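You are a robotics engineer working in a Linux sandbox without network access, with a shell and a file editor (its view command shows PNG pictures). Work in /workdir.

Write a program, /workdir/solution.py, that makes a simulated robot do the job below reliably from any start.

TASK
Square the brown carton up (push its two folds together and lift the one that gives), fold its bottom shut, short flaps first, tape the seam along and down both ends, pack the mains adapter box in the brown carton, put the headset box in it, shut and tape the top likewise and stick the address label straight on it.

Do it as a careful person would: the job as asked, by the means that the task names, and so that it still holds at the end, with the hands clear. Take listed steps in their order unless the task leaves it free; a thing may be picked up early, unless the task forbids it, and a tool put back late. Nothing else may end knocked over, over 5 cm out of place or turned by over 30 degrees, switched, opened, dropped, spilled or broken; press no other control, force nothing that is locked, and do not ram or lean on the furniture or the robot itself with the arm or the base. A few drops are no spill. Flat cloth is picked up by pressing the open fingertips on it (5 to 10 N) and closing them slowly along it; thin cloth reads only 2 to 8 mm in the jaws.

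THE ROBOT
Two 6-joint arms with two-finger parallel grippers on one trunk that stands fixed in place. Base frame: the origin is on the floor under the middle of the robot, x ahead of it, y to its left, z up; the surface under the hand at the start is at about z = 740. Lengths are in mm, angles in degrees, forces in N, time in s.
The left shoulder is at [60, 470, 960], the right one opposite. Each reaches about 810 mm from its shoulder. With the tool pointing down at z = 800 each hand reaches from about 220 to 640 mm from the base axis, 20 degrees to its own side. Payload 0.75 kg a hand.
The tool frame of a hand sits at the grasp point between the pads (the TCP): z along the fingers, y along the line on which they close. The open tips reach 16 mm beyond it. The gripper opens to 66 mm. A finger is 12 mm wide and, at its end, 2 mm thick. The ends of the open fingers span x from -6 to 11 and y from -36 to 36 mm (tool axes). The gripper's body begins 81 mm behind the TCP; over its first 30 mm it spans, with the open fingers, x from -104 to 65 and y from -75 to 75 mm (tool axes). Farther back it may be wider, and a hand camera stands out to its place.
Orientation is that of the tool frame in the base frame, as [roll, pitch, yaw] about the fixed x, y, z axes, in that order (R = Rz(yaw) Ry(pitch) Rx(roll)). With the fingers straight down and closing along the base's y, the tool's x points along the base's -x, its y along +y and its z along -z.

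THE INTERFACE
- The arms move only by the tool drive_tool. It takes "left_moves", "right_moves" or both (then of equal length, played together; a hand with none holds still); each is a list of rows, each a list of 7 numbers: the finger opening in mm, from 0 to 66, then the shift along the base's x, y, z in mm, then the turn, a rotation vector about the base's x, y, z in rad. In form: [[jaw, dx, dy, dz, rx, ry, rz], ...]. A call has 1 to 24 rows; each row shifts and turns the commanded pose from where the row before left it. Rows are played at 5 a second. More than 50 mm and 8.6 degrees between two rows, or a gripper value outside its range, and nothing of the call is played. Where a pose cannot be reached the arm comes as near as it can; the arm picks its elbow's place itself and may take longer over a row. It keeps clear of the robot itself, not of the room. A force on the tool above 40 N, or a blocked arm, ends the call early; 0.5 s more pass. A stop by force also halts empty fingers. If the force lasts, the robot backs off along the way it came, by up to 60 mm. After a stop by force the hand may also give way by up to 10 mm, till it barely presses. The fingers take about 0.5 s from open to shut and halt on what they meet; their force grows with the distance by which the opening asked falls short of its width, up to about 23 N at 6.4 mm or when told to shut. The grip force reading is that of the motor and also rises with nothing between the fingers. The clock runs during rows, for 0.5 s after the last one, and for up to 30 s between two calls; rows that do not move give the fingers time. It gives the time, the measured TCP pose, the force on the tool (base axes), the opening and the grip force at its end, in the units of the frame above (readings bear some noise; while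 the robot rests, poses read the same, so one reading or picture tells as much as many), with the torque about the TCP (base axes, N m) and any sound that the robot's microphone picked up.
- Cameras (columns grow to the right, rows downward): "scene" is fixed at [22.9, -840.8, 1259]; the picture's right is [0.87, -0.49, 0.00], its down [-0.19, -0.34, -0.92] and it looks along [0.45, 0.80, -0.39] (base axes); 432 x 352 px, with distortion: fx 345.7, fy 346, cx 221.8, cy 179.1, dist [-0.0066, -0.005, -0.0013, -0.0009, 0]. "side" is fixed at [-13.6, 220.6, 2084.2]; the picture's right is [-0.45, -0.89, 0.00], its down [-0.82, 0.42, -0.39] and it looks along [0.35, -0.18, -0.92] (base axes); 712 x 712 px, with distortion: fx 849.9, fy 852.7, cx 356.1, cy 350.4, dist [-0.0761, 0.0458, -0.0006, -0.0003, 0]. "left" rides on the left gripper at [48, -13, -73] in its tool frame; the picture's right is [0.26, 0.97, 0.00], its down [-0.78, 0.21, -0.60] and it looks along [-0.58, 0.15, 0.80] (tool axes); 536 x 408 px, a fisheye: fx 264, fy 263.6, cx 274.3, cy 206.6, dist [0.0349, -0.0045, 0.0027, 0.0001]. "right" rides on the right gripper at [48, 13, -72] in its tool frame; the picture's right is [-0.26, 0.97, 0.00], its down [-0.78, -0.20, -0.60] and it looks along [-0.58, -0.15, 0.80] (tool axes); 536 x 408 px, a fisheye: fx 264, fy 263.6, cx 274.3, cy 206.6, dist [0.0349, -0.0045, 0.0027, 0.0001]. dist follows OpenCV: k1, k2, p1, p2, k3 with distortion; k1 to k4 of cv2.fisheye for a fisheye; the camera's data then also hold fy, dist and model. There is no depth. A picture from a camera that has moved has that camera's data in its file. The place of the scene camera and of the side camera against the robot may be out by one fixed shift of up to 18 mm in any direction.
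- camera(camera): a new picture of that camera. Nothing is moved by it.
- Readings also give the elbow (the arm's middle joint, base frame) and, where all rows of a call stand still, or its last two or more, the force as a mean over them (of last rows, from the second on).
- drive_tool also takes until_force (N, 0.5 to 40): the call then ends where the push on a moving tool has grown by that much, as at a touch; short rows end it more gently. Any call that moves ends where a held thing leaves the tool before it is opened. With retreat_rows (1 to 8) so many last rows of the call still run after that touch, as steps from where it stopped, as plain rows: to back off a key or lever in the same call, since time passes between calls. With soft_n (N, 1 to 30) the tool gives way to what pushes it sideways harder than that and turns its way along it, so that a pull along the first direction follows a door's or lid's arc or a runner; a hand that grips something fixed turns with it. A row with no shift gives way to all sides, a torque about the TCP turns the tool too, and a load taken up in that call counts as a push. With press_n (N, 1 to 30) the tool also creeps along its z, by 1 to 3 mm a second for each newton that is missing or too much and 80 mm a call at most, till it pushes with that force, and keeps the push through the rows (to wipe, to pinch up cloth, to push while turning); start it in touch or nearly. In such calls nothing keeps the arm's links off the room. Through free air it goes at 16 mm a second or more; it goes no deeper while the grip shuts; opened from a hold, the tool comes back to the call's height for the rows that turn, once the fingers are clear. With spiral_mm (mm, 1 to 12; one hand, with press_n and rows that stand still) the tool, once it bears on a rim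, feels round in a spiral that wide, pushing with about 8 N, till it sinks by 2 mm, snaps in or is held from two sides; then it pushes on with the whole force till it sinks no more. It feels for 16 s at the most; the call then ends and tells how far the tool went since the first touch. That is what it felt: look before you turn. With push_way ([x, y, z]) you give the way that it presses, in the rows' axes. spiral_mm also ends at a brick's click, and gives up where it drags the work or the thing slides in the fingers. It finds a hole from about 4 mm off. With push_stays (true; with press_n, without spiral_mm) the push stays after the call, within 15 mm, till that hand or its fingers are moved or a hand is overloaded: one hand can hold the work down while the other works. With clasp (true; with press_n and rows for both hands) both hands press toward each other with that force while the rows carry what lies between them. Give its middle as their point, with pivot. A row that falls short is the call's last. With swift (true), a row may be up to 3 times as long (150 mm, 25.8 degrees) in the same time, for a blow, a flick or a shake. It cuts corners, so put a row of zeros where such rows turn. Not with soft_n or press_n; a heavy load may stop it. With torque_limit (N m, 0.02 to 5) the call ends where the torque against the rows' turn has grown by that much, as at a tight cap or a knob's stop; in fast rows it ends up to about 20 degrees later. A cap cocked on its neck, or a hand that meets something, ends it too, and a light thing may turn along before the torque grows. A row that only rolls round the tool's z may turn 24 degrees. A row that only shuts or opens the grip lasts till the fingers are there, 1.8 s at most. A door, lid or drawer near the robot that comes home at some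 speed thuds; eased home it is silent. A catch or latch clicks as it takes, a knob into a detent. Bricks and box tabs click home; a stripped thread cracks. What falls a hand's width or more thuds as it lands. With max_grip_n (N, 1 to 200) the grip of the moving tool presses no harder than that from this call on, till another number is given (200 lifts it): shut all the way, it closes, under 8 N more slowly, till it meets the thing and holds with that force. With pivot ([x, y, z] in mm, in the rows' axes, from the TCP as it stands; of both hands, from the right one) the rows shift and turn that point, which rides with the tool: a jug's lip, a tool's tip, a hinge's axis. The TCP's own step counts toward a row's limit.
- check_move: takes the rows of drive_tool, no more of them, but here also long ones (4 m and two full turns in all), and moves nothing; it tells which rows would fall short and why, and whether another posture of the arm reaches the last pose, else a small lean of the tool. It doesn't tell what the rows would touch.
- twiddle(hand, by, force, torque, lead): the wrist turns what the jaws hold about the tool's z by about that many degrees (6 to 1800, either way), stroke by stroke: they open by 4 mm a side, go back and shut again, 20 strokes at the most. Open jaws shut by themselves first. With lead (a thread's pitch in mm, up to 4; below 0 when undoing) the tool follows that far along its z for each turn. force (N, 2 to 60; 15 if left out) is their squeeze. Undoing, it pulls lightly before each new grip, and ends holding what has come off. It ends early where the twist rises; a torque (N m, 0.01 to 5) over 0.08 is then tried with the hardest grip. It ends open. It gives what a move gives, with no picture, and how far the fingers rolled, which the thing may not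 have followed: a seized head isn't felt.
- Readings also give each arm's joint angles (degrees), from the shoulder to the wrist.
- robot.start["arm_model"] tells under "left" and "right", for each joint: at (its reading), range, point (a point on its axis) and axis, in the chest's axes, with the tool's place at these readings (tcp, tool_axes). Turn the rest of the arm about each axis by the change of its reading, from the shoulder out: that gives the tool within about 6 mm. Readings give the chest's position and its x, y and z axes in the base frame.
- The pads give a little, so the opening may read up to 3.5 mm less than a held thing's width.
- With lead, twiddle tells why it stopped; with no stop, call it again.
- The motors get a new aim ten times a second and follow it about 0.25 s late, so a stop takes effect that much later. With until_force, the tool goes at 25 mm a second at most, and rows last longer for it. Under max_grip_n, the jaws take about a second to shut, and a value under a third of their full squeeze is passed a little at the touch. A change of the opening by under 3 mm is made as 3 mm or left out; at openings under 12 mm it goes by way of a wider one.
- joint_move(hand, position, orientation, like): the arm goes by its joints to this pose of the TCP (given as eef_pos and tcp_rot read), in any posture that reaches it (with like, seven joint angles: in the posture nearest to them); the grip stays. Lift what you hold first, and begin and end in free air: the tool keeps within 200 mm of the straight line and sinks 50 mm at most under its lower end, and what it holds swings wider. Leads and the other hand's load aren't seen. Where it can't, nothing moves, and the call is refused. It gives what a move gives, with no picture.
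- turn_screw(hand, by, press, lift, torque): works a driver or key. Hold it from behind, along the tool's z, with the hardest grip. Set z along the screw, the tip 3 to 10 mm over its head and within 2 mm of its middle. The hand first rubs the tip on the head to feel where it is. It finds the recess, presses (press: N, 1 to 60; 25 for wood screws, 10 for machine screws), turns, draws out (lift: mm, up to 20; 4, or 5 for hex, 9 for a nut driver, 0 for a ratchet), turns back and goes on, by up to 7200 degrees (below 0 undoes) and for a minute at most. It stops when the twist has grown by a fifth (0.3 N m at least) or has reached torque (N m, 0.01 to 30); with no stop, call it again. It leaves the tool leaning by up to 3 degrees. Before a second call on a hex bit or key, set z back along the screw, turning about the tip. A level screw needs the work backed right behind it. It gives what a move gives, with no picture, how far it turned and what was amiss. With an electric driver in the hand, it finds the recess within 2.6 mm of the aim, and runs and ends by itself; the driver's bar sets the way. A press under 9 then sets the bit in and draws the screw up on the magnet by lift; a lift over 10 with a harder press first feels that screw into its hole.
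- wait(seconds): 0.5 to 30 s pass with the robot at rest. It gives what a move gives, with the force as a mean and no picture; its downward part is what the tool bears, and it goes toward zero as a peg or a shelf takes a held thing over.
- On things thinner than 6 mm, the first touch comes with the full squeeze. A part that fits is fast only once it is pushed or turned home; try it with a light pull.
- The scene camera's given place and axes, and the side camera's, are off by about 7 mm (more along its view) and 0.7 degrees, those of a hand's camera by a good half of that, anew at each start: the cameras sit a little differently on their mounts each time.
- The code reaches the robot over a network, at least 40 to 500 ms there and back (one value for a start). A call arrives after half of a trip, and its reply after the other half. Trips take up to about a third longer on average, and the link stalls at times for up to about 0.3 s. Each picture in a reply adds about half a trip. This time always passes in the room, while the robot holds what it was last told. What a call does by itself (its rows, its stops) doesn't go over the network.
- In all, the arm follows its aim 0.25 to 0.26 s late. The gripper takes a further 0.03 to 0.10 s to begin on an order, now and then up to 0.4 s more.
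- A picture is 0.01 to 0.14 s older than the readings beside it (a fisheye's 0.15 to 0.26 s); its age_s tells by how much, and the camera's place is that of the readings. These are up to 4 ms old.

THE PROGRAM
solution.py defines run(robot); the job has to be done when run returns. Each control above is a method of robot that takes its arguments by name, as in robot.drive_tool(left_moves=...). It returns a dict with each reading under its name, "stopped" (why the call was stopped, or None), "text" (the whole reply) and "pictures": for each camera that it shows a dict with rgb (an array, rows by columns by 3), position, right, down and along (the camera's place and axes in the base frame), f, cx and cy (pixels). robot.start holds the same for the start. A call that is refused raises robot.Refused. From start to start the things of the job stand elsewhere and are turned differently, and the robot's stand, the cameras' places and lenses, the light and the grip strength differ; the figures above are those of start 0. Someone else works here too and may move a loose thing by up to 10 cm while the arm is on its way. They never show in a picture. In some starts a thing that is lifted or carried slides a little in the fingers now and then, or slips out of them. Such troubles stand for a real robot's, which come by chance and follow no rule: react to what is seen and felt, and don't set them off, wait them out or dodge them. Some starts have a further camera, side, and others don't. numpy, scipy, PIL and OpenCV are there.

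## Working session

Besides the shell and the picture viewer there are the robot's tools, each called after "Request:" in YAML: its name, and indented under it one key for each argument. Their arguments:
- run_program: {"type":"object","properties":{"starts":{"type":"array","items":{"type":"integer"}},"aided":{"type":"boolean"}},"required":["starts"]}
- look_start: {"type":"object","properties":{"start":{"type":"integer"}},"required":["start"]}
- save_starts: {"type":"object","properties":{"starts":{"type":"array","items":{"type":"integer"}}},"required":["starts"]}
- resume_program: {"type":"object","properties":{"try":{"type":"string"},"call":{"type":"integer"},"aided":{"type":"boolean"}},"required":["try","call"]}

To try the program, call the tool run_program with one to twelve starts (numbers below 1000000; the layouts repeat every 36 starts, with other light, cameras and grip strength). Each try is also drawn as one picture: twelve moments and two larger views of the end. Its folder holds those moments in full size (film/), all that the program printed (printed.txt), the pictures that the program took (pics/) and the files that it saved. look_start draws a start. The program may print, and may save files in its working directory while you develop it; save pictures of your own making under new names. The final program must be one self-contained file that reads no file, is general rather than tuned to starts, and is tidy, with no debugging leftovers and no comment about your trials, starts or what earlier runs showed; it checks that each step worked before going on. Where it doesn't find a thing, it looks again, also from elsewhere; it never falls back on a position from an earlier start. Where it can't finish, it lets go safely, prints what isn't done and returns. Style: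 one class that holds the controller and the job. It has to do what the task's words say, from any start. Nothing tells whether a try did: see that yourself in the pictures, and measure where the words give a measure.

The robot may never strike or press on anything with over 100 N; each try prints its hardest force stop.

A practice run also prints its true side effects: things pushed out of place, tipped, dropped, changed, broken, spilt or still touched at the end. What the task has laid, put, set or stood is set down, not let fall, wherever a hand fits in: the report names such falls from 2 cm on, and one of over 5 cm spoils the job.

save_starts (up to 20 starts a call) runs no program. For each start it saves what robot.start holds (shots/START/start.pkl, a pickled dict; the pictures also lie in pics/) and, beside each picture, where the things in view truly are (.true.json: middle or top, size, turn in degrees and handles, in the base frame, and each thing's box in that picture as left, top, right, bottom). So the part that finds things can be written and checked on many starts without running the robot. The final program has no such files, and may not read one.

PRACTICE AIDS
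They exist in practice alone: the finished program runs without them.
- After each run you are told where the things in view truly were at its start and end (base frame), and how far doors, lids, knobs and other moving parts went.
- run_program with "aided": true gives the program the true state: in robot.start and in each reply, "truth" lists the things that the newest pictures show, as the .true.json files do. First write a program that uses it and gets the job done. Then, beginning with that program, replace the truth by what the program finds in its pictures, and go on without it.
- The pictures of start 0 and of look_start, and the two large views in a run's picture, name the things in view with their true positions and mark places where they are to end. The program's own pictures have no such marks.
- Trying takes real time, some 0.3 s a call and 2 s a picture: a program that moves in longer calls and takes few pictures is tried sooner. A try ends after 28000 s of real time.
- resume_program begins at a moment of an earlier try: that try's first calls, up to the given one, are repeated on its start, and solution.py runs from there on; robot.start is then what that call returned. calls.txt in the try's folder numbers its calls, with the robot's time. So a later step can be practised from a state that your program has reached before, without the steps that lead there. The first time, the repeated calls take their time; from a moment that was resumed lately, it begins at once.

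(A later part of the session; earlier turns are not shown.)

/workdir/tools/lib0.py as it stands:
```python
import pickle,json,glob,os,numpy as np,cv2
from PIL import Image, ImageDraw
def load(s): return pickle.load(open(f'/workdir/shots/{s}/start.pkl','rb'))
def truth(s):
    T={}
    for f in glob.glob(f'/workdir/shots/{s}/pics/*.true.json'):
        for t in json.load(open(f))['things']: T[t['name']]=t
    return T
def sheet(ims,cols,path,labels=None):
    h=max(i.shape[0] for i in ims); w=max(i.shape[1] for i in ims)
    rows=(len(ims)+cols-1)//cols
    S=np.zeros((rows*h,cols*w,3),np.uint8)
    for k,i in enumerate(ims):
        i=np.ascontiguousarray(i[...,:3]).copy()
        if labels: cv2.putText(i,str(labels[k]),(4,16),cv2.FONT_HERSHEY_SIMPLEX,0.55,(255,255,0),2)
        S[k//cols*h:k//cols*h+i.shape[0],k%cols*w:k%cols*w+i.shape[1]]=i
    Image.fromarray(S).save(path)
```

View /workdir/view/a.png

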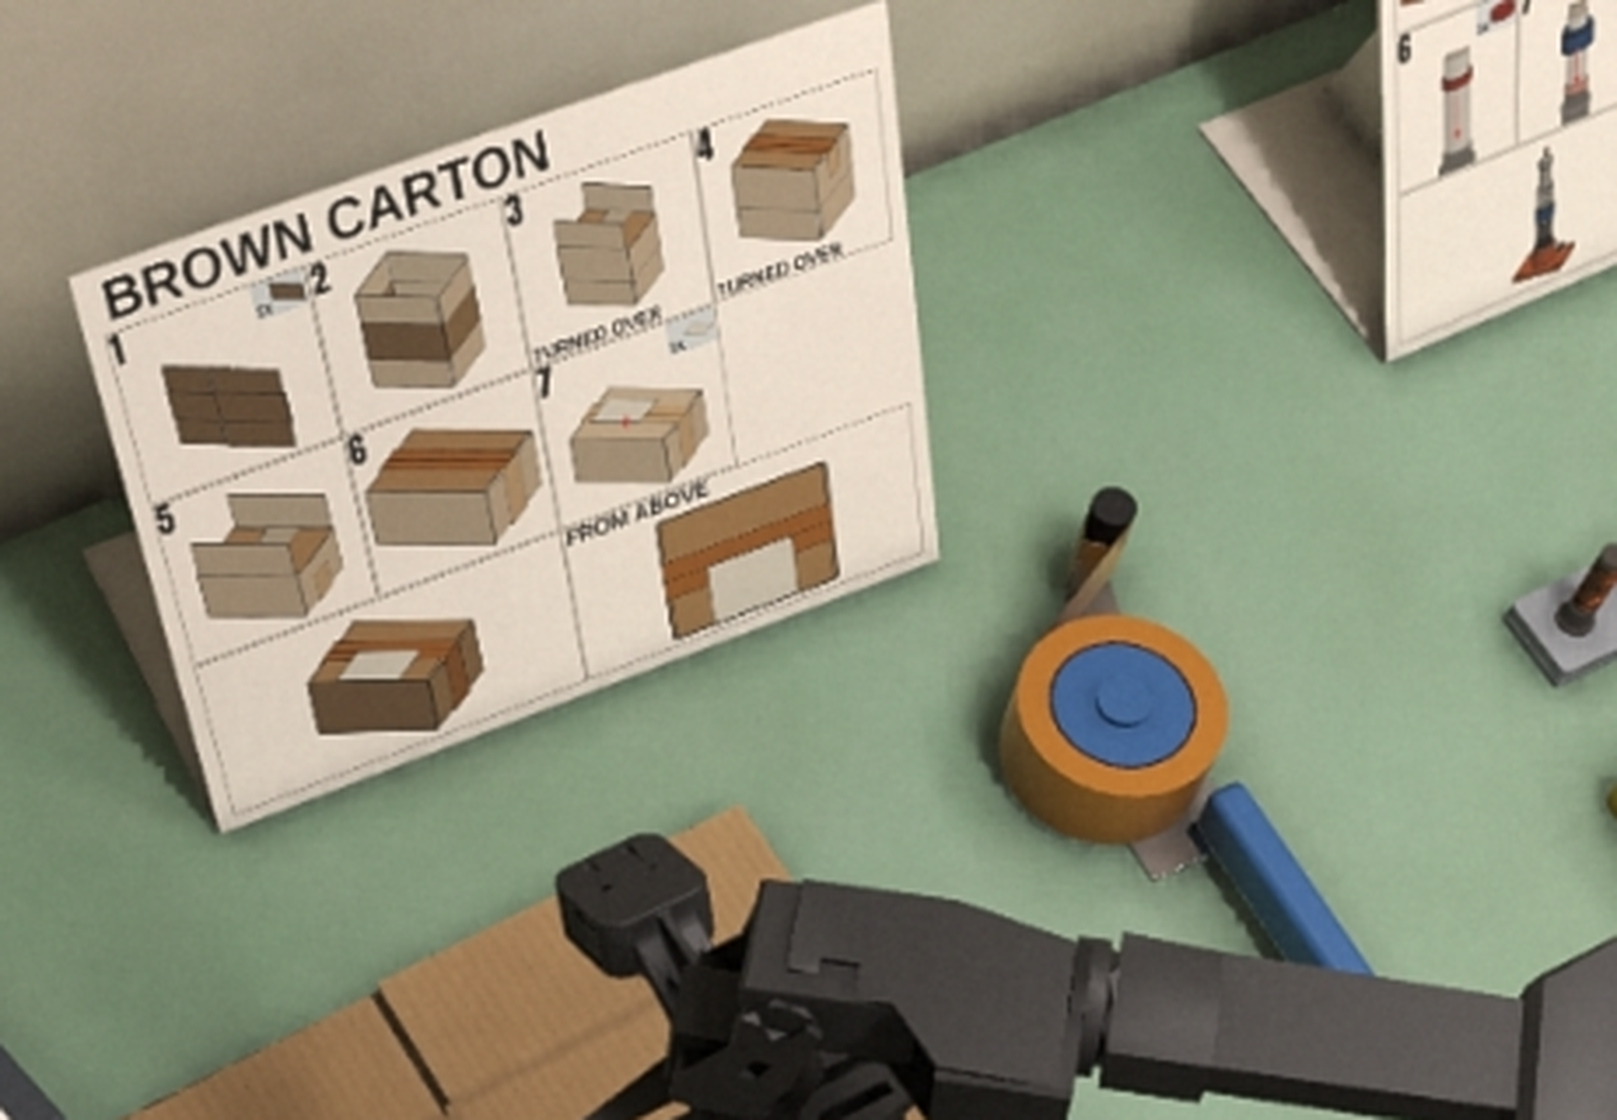

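```bash
cd /workdir; python3 -c "
import sys; sys.path.insert(0,'tools')
from lib0 import *
ims=[];L=[]
for s in range(36):
    T=truth(s); d=load(s)
    def f(n):
        t=T.get(n); return '-' if t is None else '%4d %4d %4d'%(t['centre'][0],t['centre'][1],t['yaw'])
    print(s,'side' in d['pictures'],'|',f('brown carton'),'|',f('blue tape gun'),'|',f('label feeder'),'|',f('mains adapter box'),'|',f('headset box'),'|',f('leaflet'),'|',[n for n in T if 'carton' not in n and n not in ('blue tape gun','label feeder','mains adapter box','headset box','leaflet','address label')], T['brown carton']['size'])
    if 'side' in d['pictures']: ims.append(cv2.resize(d['pictures']['side']['rgb'],(500,500),interpolation=cv2.INTER_AREA)); L.append(s)
sheet(ims[:12],4,'view/a.png',L[:12])
sheet([load(s)['pictures']['scene']['rgb'] for s in range(16)],4,'view/b.png',list(range(16)))
"; python3 -c "
import json
for t in json.load(open('/workdir/shots/2/pics/000_scene.true.json'))['things']: print(t)" | grep -i gun
```

```text
0 True |  471  -62  -88 | - |  608  146  -76 |  308  115   91 |  404  240  153 | - | [] [220.0, 101.0, 4.0]
1 True |  390  -88  -81 | - |  507  205  -90 |  279  239   77 |  273  106   67 | - | [] [220.0, 101.0, 4.0]
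2 True |  318 -258  -81 |  404 -627  -10 |  521   60 -108 |  375   17  -13 |  279  167  136 |  701 -319  -85 | [] [220.0, 101.0, 4.0]
3 True |  470  -78  -99 |  590 -476   -6 |  642  129 -128 |  380  133   77 |  471  111 -105 | - | [] [220.0, 101.0, 4.0]
4 True |  366  -37  -67 | - |  613  215  -55 |  305  196   89 |  404  156   -2 | - | [] [220.0, 101.0, 4.0]
5 True |  431    9 -100 | - |  563  214  -76 |  254  137   49 |  270  258  178 |  735 -126  -89 | [] [220.0, 101.0, 4.0]
6 True |  446  -60  -84 | - |  495  145 -108 |  309  222 -129 |  339  109   15 | - | [] [220.0, 101.0, 4.0]
7 True |  414 -141  -81 | - |  577  101 -121 |  332   82  -77 |  430  125    1 |  794 -178  -94 | [] [220.0, 101.0, 4.0]
8 True |  305  -71  -88 | - |  414  300  -79 |  255  135  106 |  452  126   28 |  669  -32  -74 | [] [220.0, 101.0, 4.0]
9 True |  492 -193  -80 |  509 -589    8 |  604  135  -78 |  487    9  175 |  435  109 -176 | - | [] [220.0, 101.0, 4.0]
10 True |  371 -170  -86 | - |  546   22  -64 |  349   14 -141 |  493  169  -84 | - | [] [220.0, 101.0, 4.0]
11 True |  458  -62 -104 | - |  639   97 -123 |  365  193  -94 |  477  166   45 |  804 -248  -95 | [] [220.0, 101.0, 4.0]
12 True |  469 -239  -99 |  457 -643   -6 |  554  108  -96 |  393   15   46 |  401  141    1 |  761 -268 -101 | [] [220.0, 101.0, 4.0]
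13 True |  355 -171  -92 | - |  540  173 -112 |  336   41  -72 |  371  210 -148 |  696 -271  -87 | [] [220.0, 101.0, 4.0]
14 True |  335 -228 -102 |  392 -618  -15 |  519  -28 -104 |  387  124  -84 |  270   43  168 |  740 -379  -98 | [] [220.0, 101.0, 4.0]
15 True |  351 -134  -69 | - |  573  127  -60 |  376  217  -15 |  350  107 -146 | - | [] [220.0, 101.0, 4.0]
16 True |  309   21  -74 |  453 -348   14 |  568  183  -74 |  241  276   84 |  364  251  112 |  761  -22  -91 | [] [220.0, 101.0, 4.0]
17 True |  366    0  -90 |  400 -411   10 |  507  255  -90 |  370  208 -178 |  370  327  116 | - | [] [220.0, 101.0, 4.0]
18 True |  424  -53  -64 | - |  654  213 -101 |  366  177 -180 |  507  167   37 | - | [] [220.0, 101.0, 4.0]
19 True |  366 -126  -68 | - | - |  405   94 -174 |  366  239  146 | - | [] [220.0, 101.0, 4.0]
20 True |  362 -131  -86 | - | - |  243  174   81 |  343  129  -30 | - | [] [220.0, 101.0, 4.0]
21 True |  332 -115  -52 | - |  471  220 -109 |  267  100   13 |  315  214  143 | - | [] [220.0, 101.0, 4.0]
22 True |  394 -227  -75 |  492 -560   24 | - |  349  101  153 |  454  -26 -113 | - | [] [220.0, 101.0, 4.0]
23 True |  365 -171  -50 | - |  573   20  -88 |  310   62   65 |  433   92   99 | - | [] [220.0, 101.0, 4.0]
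24 True |  366  -50  -90 | - |  507  205  -90 |  244  263  -97 |  380  165 -121 | - | [] [220.0, 101.0, 4.0]
25 True |  374 -126  -56 |  463 -541   20 |  570   67  -80 |  226  116  -83 |  355  128    9 | - | [] [220.0, 101.0, 4.0]
26 True |  436  -56  -97 | - | - |  345  187   34 |  481  133   69 | - | [] [220.0, 101.0, 4.0]
27 True |  396  -15  -82 | - |  508  283  -71 |  246  330 -160 |  283  209   56 |  709  -46 -108 | [] [220.0, 101.0, 4.0]
28 True |  421 -200  -86 | - | - |  409  -12   81 |  397  155 -116 | - | [] [220.0, 101.0, 4.0]
29 True |  404  -92  -70 | - |  618  124  -85 |  327  132  145 |  354  252 -149 | - | [] [220.0, 101.0, 4.0]
30 True |  366  -50  -90 | - |  507  205  -90 |  263  121  -93 |  363  271  125 | - | [] [220.0, 101.0, 4.0]
31 True |  470  -58  -83 | - |  716  253  -77 |  414  166  102 |  563  151   61 | - | [] [220.0, 101.0, 4.0]
32 True |  475  -34 -136 | - |  546  248  -74 |  359  309  146 |  400  183  143 | - | [] [220.0, 101.0, 4.0]
33 True |  402 -127  -80 | - |  619   50  -83 |  415   92  134 |  352  218   -8 | - | [] [220.0, 101.0, 4.0]
34 True |  447 -136  -59 | - |  665   76 -106 |  443  196  169 |  371   87  -49 | - | [] [220.0, 101.0, 4.0]
35 True |  280  -78  -63 | - |  452  226  -81 |  240  166  102 |  332  241  -96 | - | [] [220.0, 101.0, 4.0]
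{'name': 'blue tape gun', 'centre': [404.0, -627.0, 769.0], 'size': [307.0, 125.0, 58.0], 'yaw': -10.0, 'tilt': 0, 'foot_top_z': [740.0, 798.0], 'handles': [[309.0, -628.0, 769.0]], 'box': [300, 82, 363, 141]}
```

View /workdir/view/a.png

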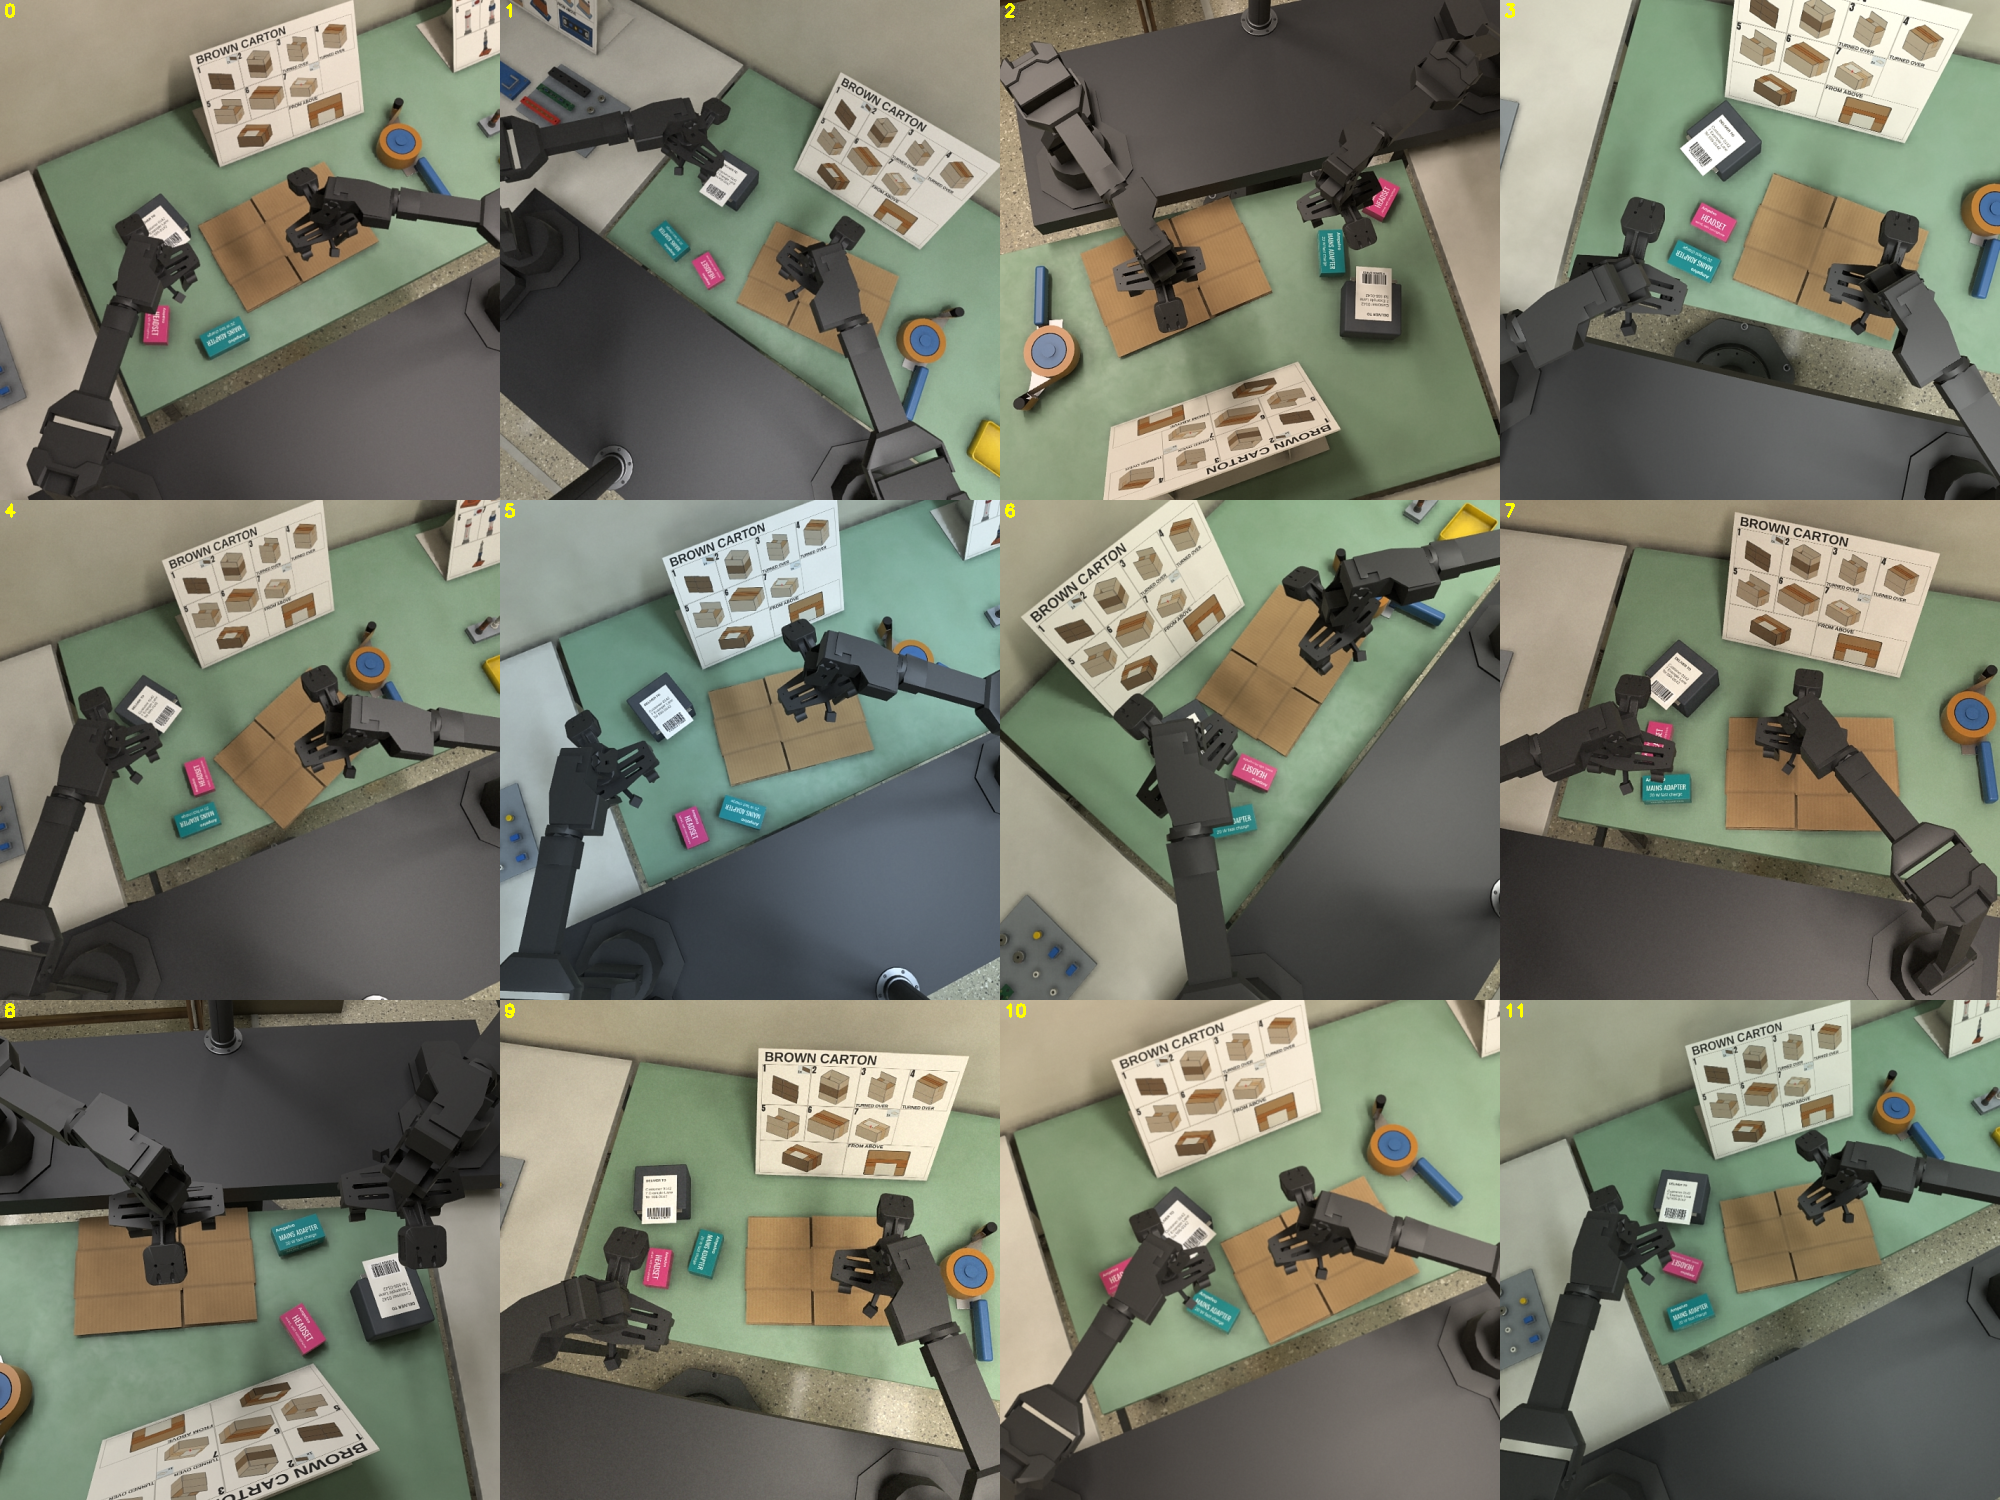

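View /workdir/view/b.png

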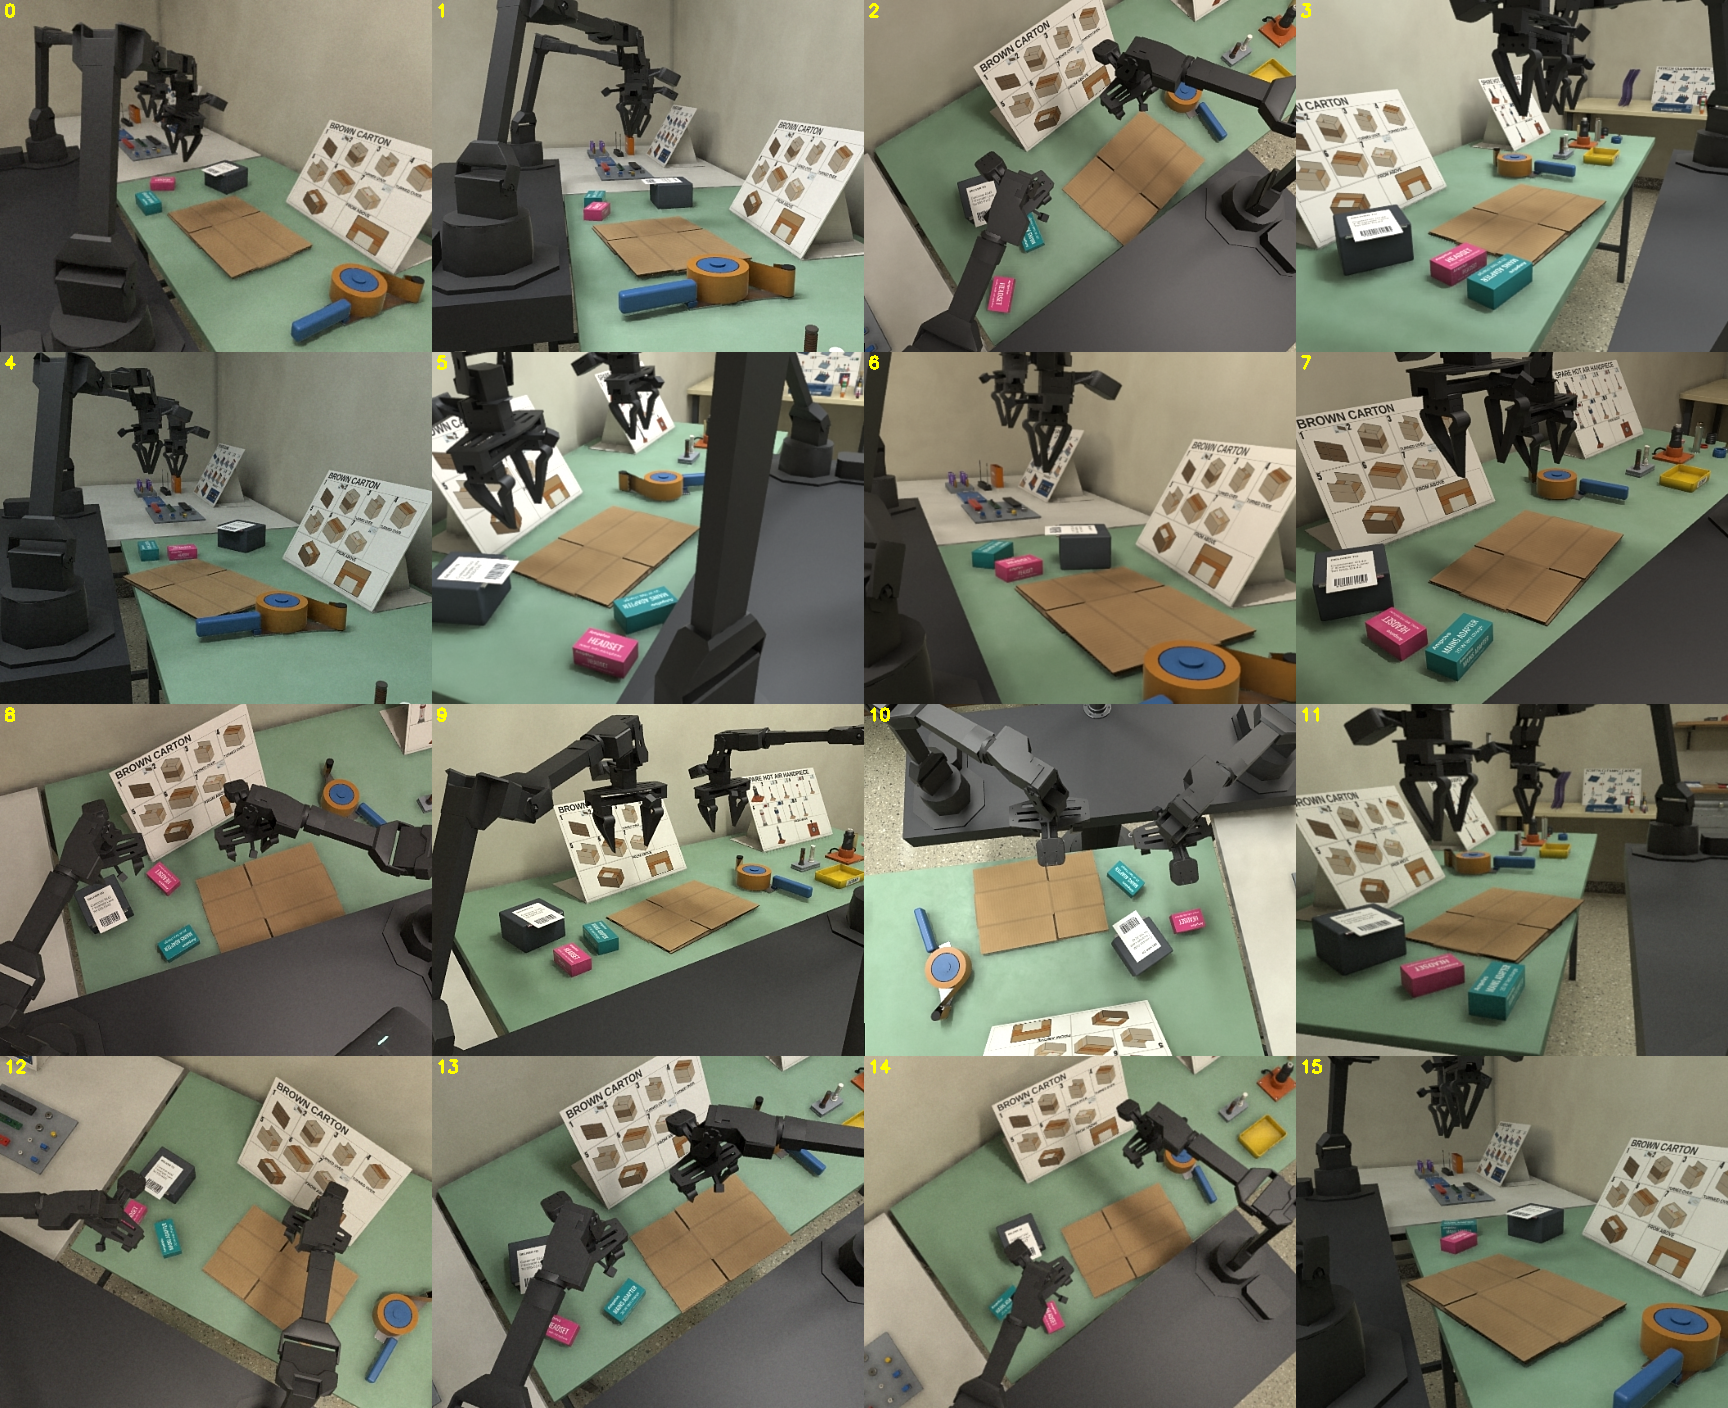

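```bash
cd /workdir; python3 -c "
import sys; sys.path.insert(0,'tools')
from lib0 import *
def cr(s,c,b,k=4):
    im=load(s)['pictures'][c]['rgb'][b[1]:b[3],b[0]:b[2]]
    return cv2.resize(im,None,fx=k,fy=k,interpolation=cv2.INTER_CUBIC)
sheet([cr(1,'scene',(175,235,375,335)),cr(4,'scene',(170,215,370,315)),cr(2,'side',(0,360,120,600),3).transpose(1,0,2)[::-1],cr(11,'scene',(0,170,200,290))],2,'view/a.png')
"; python3 -c "
import json,glob
for s in (2,3,9,12,14,16,17,22,25):
  for f in glob.glob(f'/workdir/shots/{s}/pics/*.true.json'):
    for t in json.load(open(f))['things']: 
      if 'gun' in t['name']: print(s,t)" 
```

```text
2 {'name': 'blue tape gun', 'centre': [404.0, -627.0, 769.0], 'size': [307.0, 125.0, 58.0], 'yaw': -10.0, 'tilt': 0, 'foot_top_z': [740.0, 798.0], 'handles': [[309.0, -628.0, 769.0]], 'box': [17, 379, 115, 586]}
2 {'name': 'blue tape gun', 'centre': [404.0, -627.0, 769.0], 'size': [307.0, 125.0, 58.0], 'yaw': -10.0, 'tilt': 0, 'foot_top_z': [740.0, 798.0], 'handles': [[309.0, -628.0, 769.0]], 'box': [300, 82, 363, 141]}
2 {'name': 'blue tape gun', 'centre': [404.0, -627.0, 769.0], 'size': [307.0, 125.0, 58.0], 'yaw': -10.0, 'tilt': 0, 'foot_top_z': [740.0, 798.0], 'handles': [[309.0, -628.0, 769.0]], 'box': [20, -2, 167, 221]}
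2 {'name': 'blue tape gun', 'centre': [404.0, -627.0, 769.0], 'size': [307.0, 125.0, 58.0], 'yaw': -10.0, 'tilt': 0, 'foot_top_z': [740.0, 798.0], 'handles': [[309.0, -628.0, 769.0]]}
3 {'name': 'blue tape gun', 'centre': [590.0, -476.0, 769.0], 'size': [307.0, 125.0, 58.0], 'yaw': -6.0, 'tilt': 0, 'foot_top_z': [740.0, 798.0], 'handles': [[495.0, -483.0, 769.0]], 'box': [656, 259, 723, 426]}
3 {'name': 'blue tape gun', 'centre': [590.0, -476.0, 769.0], 'size': [307.0, 125.0, 58.0], 'yaw': -6.0, 'tilt': 0, 'foot_top_z': [740.0, 798.0], 'handles': [[495.0, -483.0, 769.0]], 'box': [197, 148, 280, 178]}
3 {'name': 'blue tape gun', 'centre': [590.0, -476.0, 769.0], 'size': [307.0, 125.0, 58.0], 'yaw': -6.0, 'tilt': 0, 'foot_top_z': [740.0, 798.0], 'handles': [[495.0, -483.0, 769.0]], 'box': [107, 183, 206, 289]}
3 {'name': 'blue tape gun', 'centre': [590.0, -476.0, 769.0], 'size': [307.0, 125.0, 58.0], 'yaw': -6.0, 'tilt': 0, 'foot_top_z': [740.0, 798.0], 'handles': [[495.0, -483.0, 769.0]]}
9 {'name': 'blue tape gun', 'centre': [509.0, -589.0, 769.0], 'size': [307.0, 125.0, 58.0], 'yaw': 8.0, 'tilt': 0, 'foot_top_z': [740.0, 798.0], 'handles': [[419.0, -620.0, 769.0]], 'box': [624, 316, 708, 516]}
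9 {'name': 'blue tape gun', 'centre': [509.0, -589.0, 769.0], 'size': [307.0, 125.0, 58.0], 'yaw': 8.0, 'tilt': 0, 'foot_top_z': [740.0, 798.0], 'handles': [[419.0, -620.0, 769.0]], 'box': [303, 151, 381, 194]}
9 {'name': 'blue tape gun', 'centre': [509.0, -589.0, 769.0], 'size': [307.0, 125.0, 58.0], 'yaw': 8.0, 'tilt': 0, 'foot_top_z': [740.0, 798.0], 'handles': [[419.0, -620.0, 769.0]], 'box': [63, 90, 185, 214]}
9 {'name': 'blue tape gun', 'centre': [509.0, -589.0, 769.0], 'size': [307.0, 125.0, 58.0], 'yaw': 8.0, 'tilt': 0, 'foot_top_z': [740.0, 798.0], 'handles': [[419.0, -620.0, 769.0]], 'box': [-36, 72, 22, 165]}
12 {'name': 'blue tape gun', 'centre': [457.0, -643.0, 769.0], 'size': [307.0, 125.0, 58.0], 'yaw': -6.0, 'tilt': 0, 'foot_top_z': [740.0, 798.0], 'handles': [[362.0, -650.0, 769.0]], 'box': [-11, 233, 86, 400]}
12 {'name': 'blue tape gun', 'centre': [457.0, -643.0, 769.0], 'size': [307.0, 125.0, 58.0], 'yaw': -6.0, 'tilt': 0, 'foot_top_z': [740.0, 798.0], 'handles': [[362.0, -650.0, 769.0]], 'box': [365, 234, 441, 327]}
12 {'name': 'blue tape gun', 'centre': [457.0, -643.0, 769.0], 'size': [307.0, 125.0, 58.0], 'yaw': -6.0, 'tilt': 0, 'foot_top_z': [740.0, 798.0], 'handles': [[362.0, -650.0, 769.0]], 'box': [-2, 25, 140, 255]}
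12 {'name': 'blue tape gun', 'centre': [457.0, -643.0, 769.0], 'size': [307.0, 125.0, 58.0], 'yaw': -6.0, 'tilt': 0, 'foot_top_z': [740.0, 798.0], 'handles': [[362.0, -650.0, 769.0]], 'box': [-38, 117, -3, 201]}
14 {'name': 'blue tape gun', 'centre': [392.0, -618.0, 769.0], 'size': [307.0, 125.0, 58.0], 'yaw': -15.0, 'tilt': 0, 'foot_top_z': [740.0, 798.0], 'handles': [[298.0, -610.0, 769.0]], 'box': [37, 390, 125, 598]}
14 {'name': 'blue tape gun', 'centre': [392.0, -618.0, 769.0], 'size': [307.0, 125.0, 58.0], 'yaw': -15.0, 'tilt': 0, 'foot_top_z': [740.0, 798.0], 'handles': [[298.0, -610.0, 769.0]], 'box': [300, 61, 353, 148]}
14 {'name': 'blue tape gun', 'centre': [392.0, -618.0, 769.0], 'size': [307.0, 125.0, 58.0], 'yaw': -15.0, 'tilt': 0, 'foot_top_z': [740.0, 798.0], 'handles': [[298.0, -610.0, 769.0]], 'box': [63, -18, 201, 208]}
14 {'name': 'blue tape gun', 'centre': [392.0, -618.0, 769.0], 'size': [307.0, 125.0, 58.0], 'yaw': -15.0, 'tilt': 0, 'foot_top_z': [740.0, 798.0], 'handles': [[298.0, -610.0, 769.0]], 'box': [-35, 65, 4, 149]}
16 {'name': 'blue tape gun', 'centre': [453.0, -348.0, 769.0], 'size': [307.0, 125.0, 58.0], 'yaw': 14.0, 'tilt': 0, 'foot_top_z': [740.0, 798.0], 'handles': [[366.0, -388.0, 769.0]], 'box': [175, 580, 350, 691]}
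16 {'name': 'blue tape gun', 'centre': [453.0, -348.0, 769.0], 'size': [307.0, 125.0, 58.0], 'yaw': 14.0, 'tilt': 0, 'foot_top_z': [740.0, 798.0], 'handles': [[366.0, -388.0, 769.0]], 'box': [178, 24, 250, 68]}
16 {'name': 'blue tape gun', 'centre': [453.0, -348.0, 769.0], 'size': [307.0, 125.0, 58.0], 'yaw': 14.0, 'tilt': 0, 'foot_top_z': [740.0, 798.0], 'handles': [[366.0, -388.0, 769.0]], 'box': [45, 134, 151, 263]}
16 {'name': 'blue tape gun', 'centre': [453.0, -348.0, 769.0], 'size': [307.0, 125.0, 58.0], 'yaw': 14.0, 'tilt': 0, 'foot_top_z': [740.0, 798.0], 'handles': [[366.0, -388.0, 769.0]]}
17 {'name': 'blue tape gun', 'centre': [400.0, -411.0, 769.0], 'size': [307.0, 125.0, 58.0], 'yaw': 10.0, 'tilt': 0, 'foot_top_z': [740.0, 798.0], 'handles': [[311.0, -444.0, 769.0]], 'box': [58, 217, 170, 371]}
17 {'name': 'blue tape gun', 'centre': [400.0, -411.0, 769.0], 'size': [307.0, 125.0, 58.0], 'yaw': 10.0, 'tilt': 0, 'foot_top_z': [740.0, 798.0], 'handles': [[311.0, -444.0, 769.0]], 'box': [366, 136, 410, 217]}
17 {'name': 'blue tape gun', 'centre': [400.0, -411.0, 769.0], 'size': [307.0, 125.0, 58.0], 'yaw': 10.0, 'tilt': 0, 'foot_top_z': [740.0, 798.0], 'handles': [[311.0, -444.0, 769.0]], 'box': [6, 122, 121, 247]}
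17 {'name': 'blue tape gun', 'centre': [400.0, -411.0, 769.0], 'size': [307.0, 125.0, 58.0], 'yaw': 10.0, 'tilt': 0, 'foot_top_z': [740.0, 798.0], 'handles': [[311.0, -444.0, 769.0]]}
22 {'name': 'blue tape gun', 'centre': [492.0, -560.0, 769.0], 'size': [307.0, 125.0, 58.0], 'yaw': 24.0, 'tilt': 0, 'foot_top_z': [740.0, 798.0], 'handles': [[413.0, -613.0, 769.0]], 'box': [568, 328, 655, 510]}
22 {'name': 'blue tape gun', 'centre': [492.0, -560.0, 769.0], 'size': [307.0, 125.0, 58.0], 'yaw': 24.0, 'tilt': 0, 'foot_top_z': [740.0, 798.0], 'handles': [[413.0, -613.0, 769.0]], 'box': [310, 264, 444, 359]}
22 {'name': 'blue tape gun', 'centre': [492.0, -560.0, 769.0], 'size': [307.0, 125.0, 58.0], 'yaw': 24.0, 'tilt': 0, 'foot_top_z': [740.0, 798.0], 'handles': [[413.0, -613.0, 769.0]], 'box': [90, 159, 216, 284]}
22 {'name': 'blue tape gun', 'centre': [492.0, -560.0, 769.0], 'size': [307.0, 125.0, 58.0], 'yaw': 24.0, 'tilt': 0, 'foot_top_z': [740.0, 798.0], 'handles': [[413.0, -613.0, 769.0]], 'box': [-37, 106, 10, 179]}
25 {'name': 'blue tape gun', 'centre': [463.0, -541.0, 769.0], 'size': [307.0, 125.0, 58.0], 'yaw': 20.0, 'tilt': 0, 'foot_top_z': [740.0, 798.0], 'handles': [[381.0, -589.0, 769.0]], 'box': [606, 189, 702, 336]}
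25 {'name': 'blue tape gun', 'centre': [463.0, -541.0, 769.0], 'size': [307.0, 125.0, 58.0], 'yaw': 20.0, 'tilt': 0, 'foot_top_z': [740.0, 798.0], 'handles': [[381.0, -589.0, 769.0]], 'box': [311, 260, 421, 359]}
25 {'name': 'blue tape gun', 'centre': [463.0, -541.0, 769.0], 'size': [307.0, 125.0, 58.0], 'yaw': 20.0, 'tilt': 0, 'foot_top_z': [740.0, 798.0], 'handles': [[381.0, -589.0, 769.0]], 'box': [34, 131, 153, 280]}
25 {'name': 'blue tape gun', 'centre': [463.0, -541.0, 769.0], 'size': [307.0, 125.0, 58.0], 'yaw': 20.0, 'tilt': 0, 'foot_top_z': [740.0, 798.0], 'handles': [[381.0, -589.0, 769.0]]}
```

View /workdir/view/a.png

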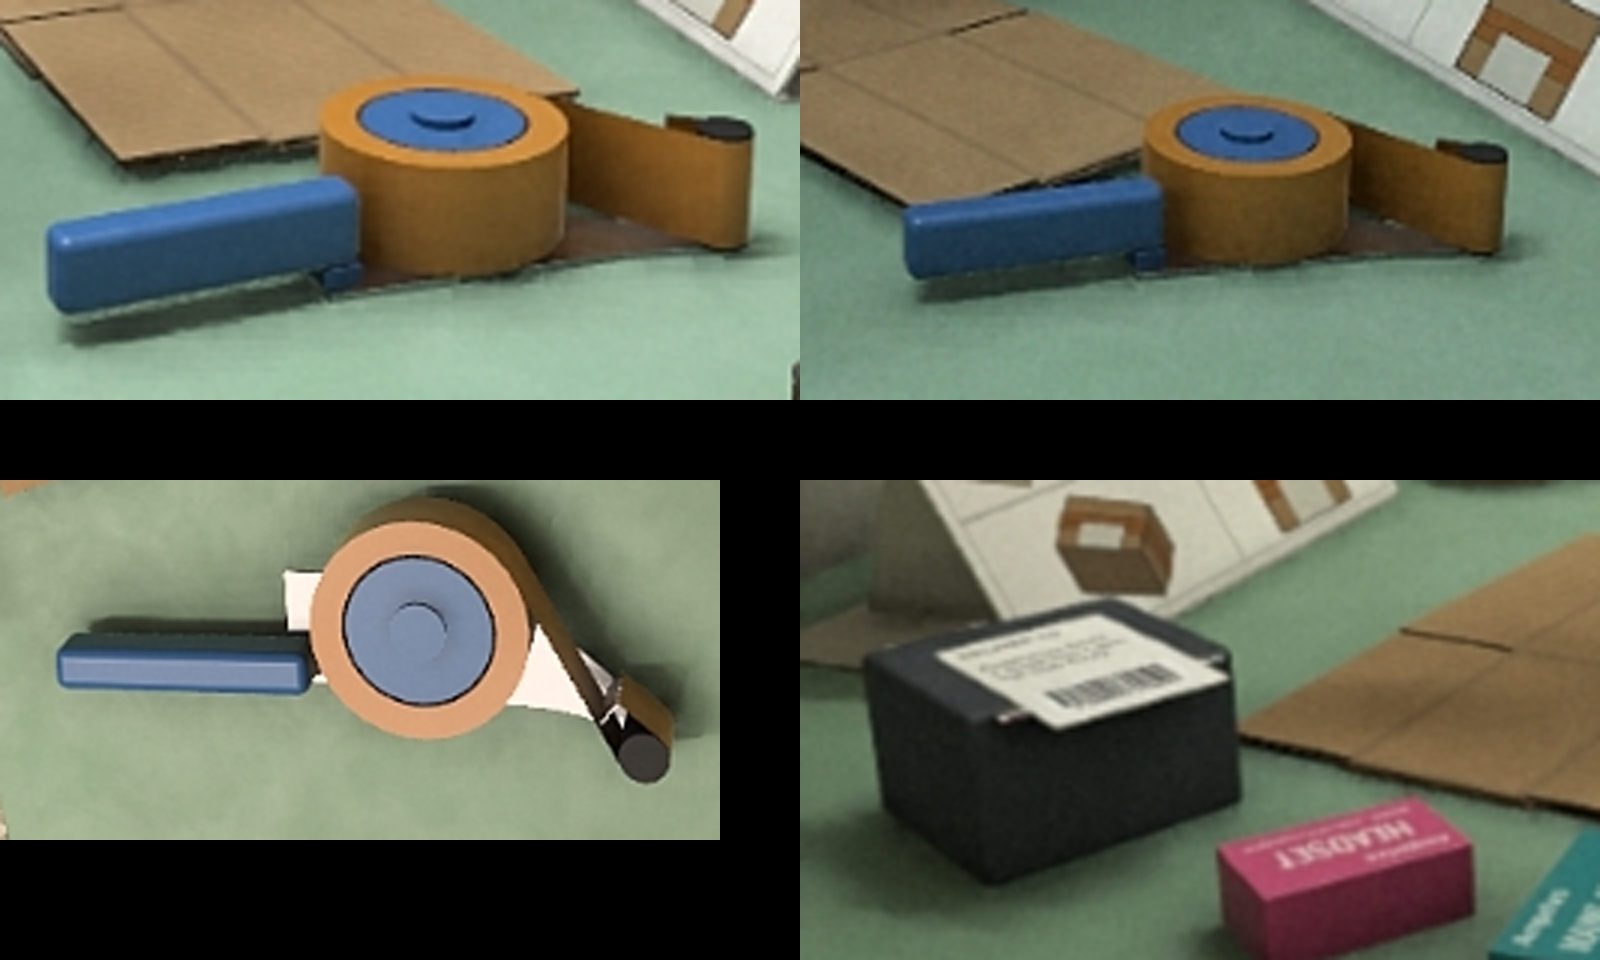

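```bash
cd /workdir; cat > solution.py <<'E'
import time, os, numpy as np
def run(robot):
    print(os.getcwd(), os.listdir('.'), os.path.exists('/workdir/tools/lib0.py'))
    print([a for a in dir(robot) if not a.startswith('_')])
    def show(tag, r, t0):
        print('==',tag, 'real %.2f'%(time.time()-t0), list(r['pictures']), r['stopped'], [k for k in r if k not in robot.start])
        print(r['text'])
    t=time.time(); r=robot.drive_tool(right_moves=[[66,0,-30,0,0,0,0]]*10); show('a',r,t)
    t=time.time(); r=robot.drive_tool(right_moves=[[66,0,0,0,0,0,0]]*2); print(r['right_eef_pos'],r['right_tcp_rot'],r['time_s'],time.time()-t)
    t=time.time(); r=robot.drive_tool(right_moves=[[66,0,0,0,0,0,0]]*24); print(r['right_eef_pos'],r['right_tcp_rot'],r['time_s'],time.time()-t)
    for i in range(4):
        t=time.time(); r=robot.drive_tool(right_moves=[[66,0,0,-2,0,0,0]]); print(r['right_eef_pos'],r['right_tcp_rot'],r['right_ft_force'],r['time_s'],time.time()-t)
    t=time.time(); r=robot.camera(camera='right'); show('cam',r,t)
    t=time.time(); r=robot.check_move(right_moves=[[66,500,0,0,0,0,0]]); print(r)
    t=time.time(); r=robot.wait(seconds=5); print(time.time()-t, r.keys())
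    print(r.get('truth'))
    t=time.time(); r=robot.camera(camera='side'); print(time.time()-t)
    t=time.time(); r=robot.camera(camera='scene'); print(time.time()-t)
E
```

```text
(no output)
```

Request:
run_program:
  starts: [0]
  aided: true

```text
start 0: the program ran to its end; ended at 19 s after 12 calls; force stops 0; side effects: none; picture: runs/003_start0/film.png
truly, at the start (base frame, mm): brown carton middle [471.0, -62.0, 742.0], turned -88.0 degrees; mains adapter box middle [308.0, 115.0, 758.0], turned 91.0 degrees; brown carton inside top [427.0, -63.0, 818.0], turned -88.0 degrees; headset box middle [404.0, 240.0, 756.0], turned 153.0 degrees; address label middle [583.0, 140.0, 815.0], turned -76.0 degrees; brown carton front bottom flap middle [383.0, -65.0, 742.0], turned to 0.0 degrees (shut 90.0, open 0.0); brown carton left bottom flap middle [385.0, -30.0, 748.0], turned to 0.0 degrees (shut 90.0, open 0.0); brown carton back bottom flap middle [389.0, -215.0, 751.0], turned to 0.0 degrees (shut 90.0, open 0.0); brown carton right bottom flap middle [394.0, -250.0, 744.0], turned to -0.0 degrees (shut 90.0, open 0.0); brown carton left wall middle [470.0, -27.0, 748.0], turned to 2.0 degrees (shut 90.0, open 0.0); brown carton back wall middle [478.0, -211.0, 751.0], turned to 178.0 degrees (shut 90.0, open 0.0); brown carton right wall middle [479.0, -247.0, 744.0], turned to 2.0 degrees (shut 90.0, open 0.0); brown carton left top flap middle [555.0, -23.0, 748.0], turned to 0.0 degrees (shut 90.0, open 0.0); brown carton front top flap middle [560.0, -58.0, 742.0], turned to 0.0 degrees (shut 90.0, open 0.0); label feeder middle [608.0, 146.0, 777.0], turned -76.0 degrees; brown carton back top flap middle [566.0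, -208.0, 751.0], turned to 0.0 degrees (shut 90.0, open 0.0)
truly, at the end (base frame, mm): brown carton middle [471.0, -62.0, 742.0], turned -88.0 degrees; mains adapter box middle [308.0, 115.0, 758.0], turned 91.0 degrees; brown carton inside top [427.0, -63.0, 818.0], turned -88.0 degrees; headset box middle [404.0, 240.0, 756.0], turned 153.0 degrees; address label middle [583.0, 140.0, 815.0], turned -76.0 degrees; brown carton right bottom flap middle [394.0, -250.0, 744.0], turned to -0.0 degrees (shut 90.0, open 0.0); brown carton back bottom flap middle [389.0, -215.0, 751.0], turned to 0.0 degrees (shut 90.0, open 0.0); blue tape gun middle [516.0, -510.0, 769.0], turned -1.0 degrees; brown carton right wall middle [479.0, -247.0, 744.0], turned to 2.0 degrees (shut 90.0, open 0.0); brown carton back wall middle [478.0, -211.0, 751.0], turned to 178.0 degrees (shut 90.0, open 0.0); label feeder middle [608.0, 146.0, 777.0], turned -76.0 degrees; brown carton left bottom flap middle [385.0, -30.0, 748.0], turned to 0.0 degrees (shut 90.0, open 0.0); brown carton left wall middle [470.0, -27.0, 748.0], turned to 2.0 degrees (shut 90.0, open 0.0); brown carton right top flap middle [564.0, -243.0, 744.0], turned to -0.0 degrees (shut 90.0, open 0.0); brown carton front bottom flap middle [383.0, -65.0, 742.0], turned to 0.0 degrees (shut 90.0, open 0.0); brown carton back top flap middle [566.0, -208.0, 751.0], turned to 0.0 degrees (shut 90.0, open 0.0)
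truly, parts that move: brown carton front bottom flap turns from 90 (shut) to 0 (open) degrees: 0 at the start, 0 to 0 on the way, 0 at the end; brown carton left bottom flap turns from 90 (shut) to 0 (open) degrees: 0 at the start, 0 to 0 on the way, 0 at the end; brown carton back bottom flap turns from 90 (shut) to 0 (open) degrees: 0 at the start, 0 to 0 on the way, 0 at the end; brown carton right bottom flap turns from 90 (shut) to 0 (open) degrees: -0 at the start, -0 to -0 on the way, -0 at the end; brown carton left wall turns from 90 (shut) to 0 (open) degrees: 2 at the start, 2 to 2 on the way, 2 at the end; brown carton back wall turns from 90 (shut) to 0 (open) degrees: 178 at the start, 178 to 178 on the way, 178 at the end; brown carton right wall turns from 90 (shut) to 0 (open) degrees: 2 at the start, 2 to 2 on the way, 2 at the end; brown carton left top flap turns from 90 (shut) to 0 (open) degrees: 0 at the start, 0 to 0 on the way, 0 at the end
w': 153.0, 'tilt': 0, 'foot_top_z': [740.0, 772.0]}, {'name': 'address label', 'centre': [583.0, 140.0, 815.0], 'size': [76.0, 114.0, 0.0], 'yaw': -76.0, 'tilt': 0, 'foot_top_z': [814.0, 816.0]}, {'name': 'brown carton right bottom flap', 'centre': [394.0, -250.0, 744.0], 'handles': [[363.0, -227.0, 744.0]], 'moves': 'turns', 'axis': [-0.04, 1.0, -0.03], 'pivot': [432.0, -248.0, 744.0], 'now': -0.0, 'shut_open': [90.0, 0.0]}, {'name': 'brown carton back bottom flap', 'centre': [389.0, -215.0, 751.0], 'handles': [[361.0, -252.0, 751.0]], 'moves': 'turns', 'axis': [0.04, -1.0, 0.0], 'pivot': [427.0, -213.0, 751.0], 'now': 0.0, 'shut_open': [90.0, 0.0]}, {'name': 'blue tape gun', 'centre': [516.0, -510.0, 769.0], 'size': [307.0, 125.0, 58.0], 'yaw': -1.0, 'tilt': 0, 'foot_top_z': [740.0, 798.0], 'handles': [[423.0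, -526.0, 769.0]]}, {'name': 'brown carton right wall', 'centre': [479.0, -247.0, 744.0], 'moves': 'turns', 'axis': [-1.0, -0.04, 0.0], 'pivot': [476.0, -172.0, 743.0], 'now': 2.0, 'shut_open': [90.0, 0.0]}, {'name': 'brown carton back wall', 'centre': [478.0, -211.0, 751.0], 'moves': 'turns', 'axis': [-1.0, -0.04, 0.0], 'pivot': [482.0, -321.0, 749.0], 'now': 178.0, 'shut_open': [90.0, 0.0]}, {'name': 'label feeder', 'centre': [608.0, 146.0, 777.0], 'size': [120.0, 118.0, 75.0], 'yaw': -76.0, 'tilt': 0, 'foot_top_z': [740.0, 815.0]}, {'name': 'brown carton left bottom flap', 'centre': [385.0, -30.0, 748.0], 'handles': [[356.0, -55.0, 749.0]], 'moves': 'turns', 'axis': [0.04, -1.0, 0.03], 'pivot': [423.0, -28.0, 748.0], 'now': 0.0, 'shut_open': [90.0, 0.0]}, {'name': 'brown carton left wall', 'centre': [470.0, -27.0, 748.0], 'moves': 'turns', 'axis': [-1.0, -0.04, 0.0], 'pivot': [473.0, -101.0, 749.0], 'now': 2.0, 'shut_open': [90.0, 0.0]}, {'name': 'brown carton right top flap', 'centre': [564.0, -243.0, 744.0], 'handles': [[594.0, -242.0, 744.0]], 'moves': 'turns', 'axis': [0.04, -1.0, 0.03], 'pivot': [526.0, -245.0, 744.0], 'now': -0.0, 'shut_open': [90.0, 0.0]}, {'name': 'brown carton front bottom flap', 'centre': [383.0, -65.0, 742.0], 'handles': [[351.0, -31.0, 742.0]], 'moves': 'turns', 'axis': [-0.04, 1.0, 0.0], 'pivot': [421.0, -64.0, 742.0], 'now': 0.0, 'shut_open': [90.0, 0.0]}, {'name': 'brown carton back top flap', 'centre': [566.0, -208.0, 751.0], 'handles': [[596.0, -207.0, 751.0]], 'moves': 'turns', 'axis': [-0.04, 1.0, 0.0], 'pivot': [528.0, -209.0, 751.0], 'now': 0.0, 'shut_open': [90.0, 0.0]}]
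1.3089320659637451
0.4709818363189697
```

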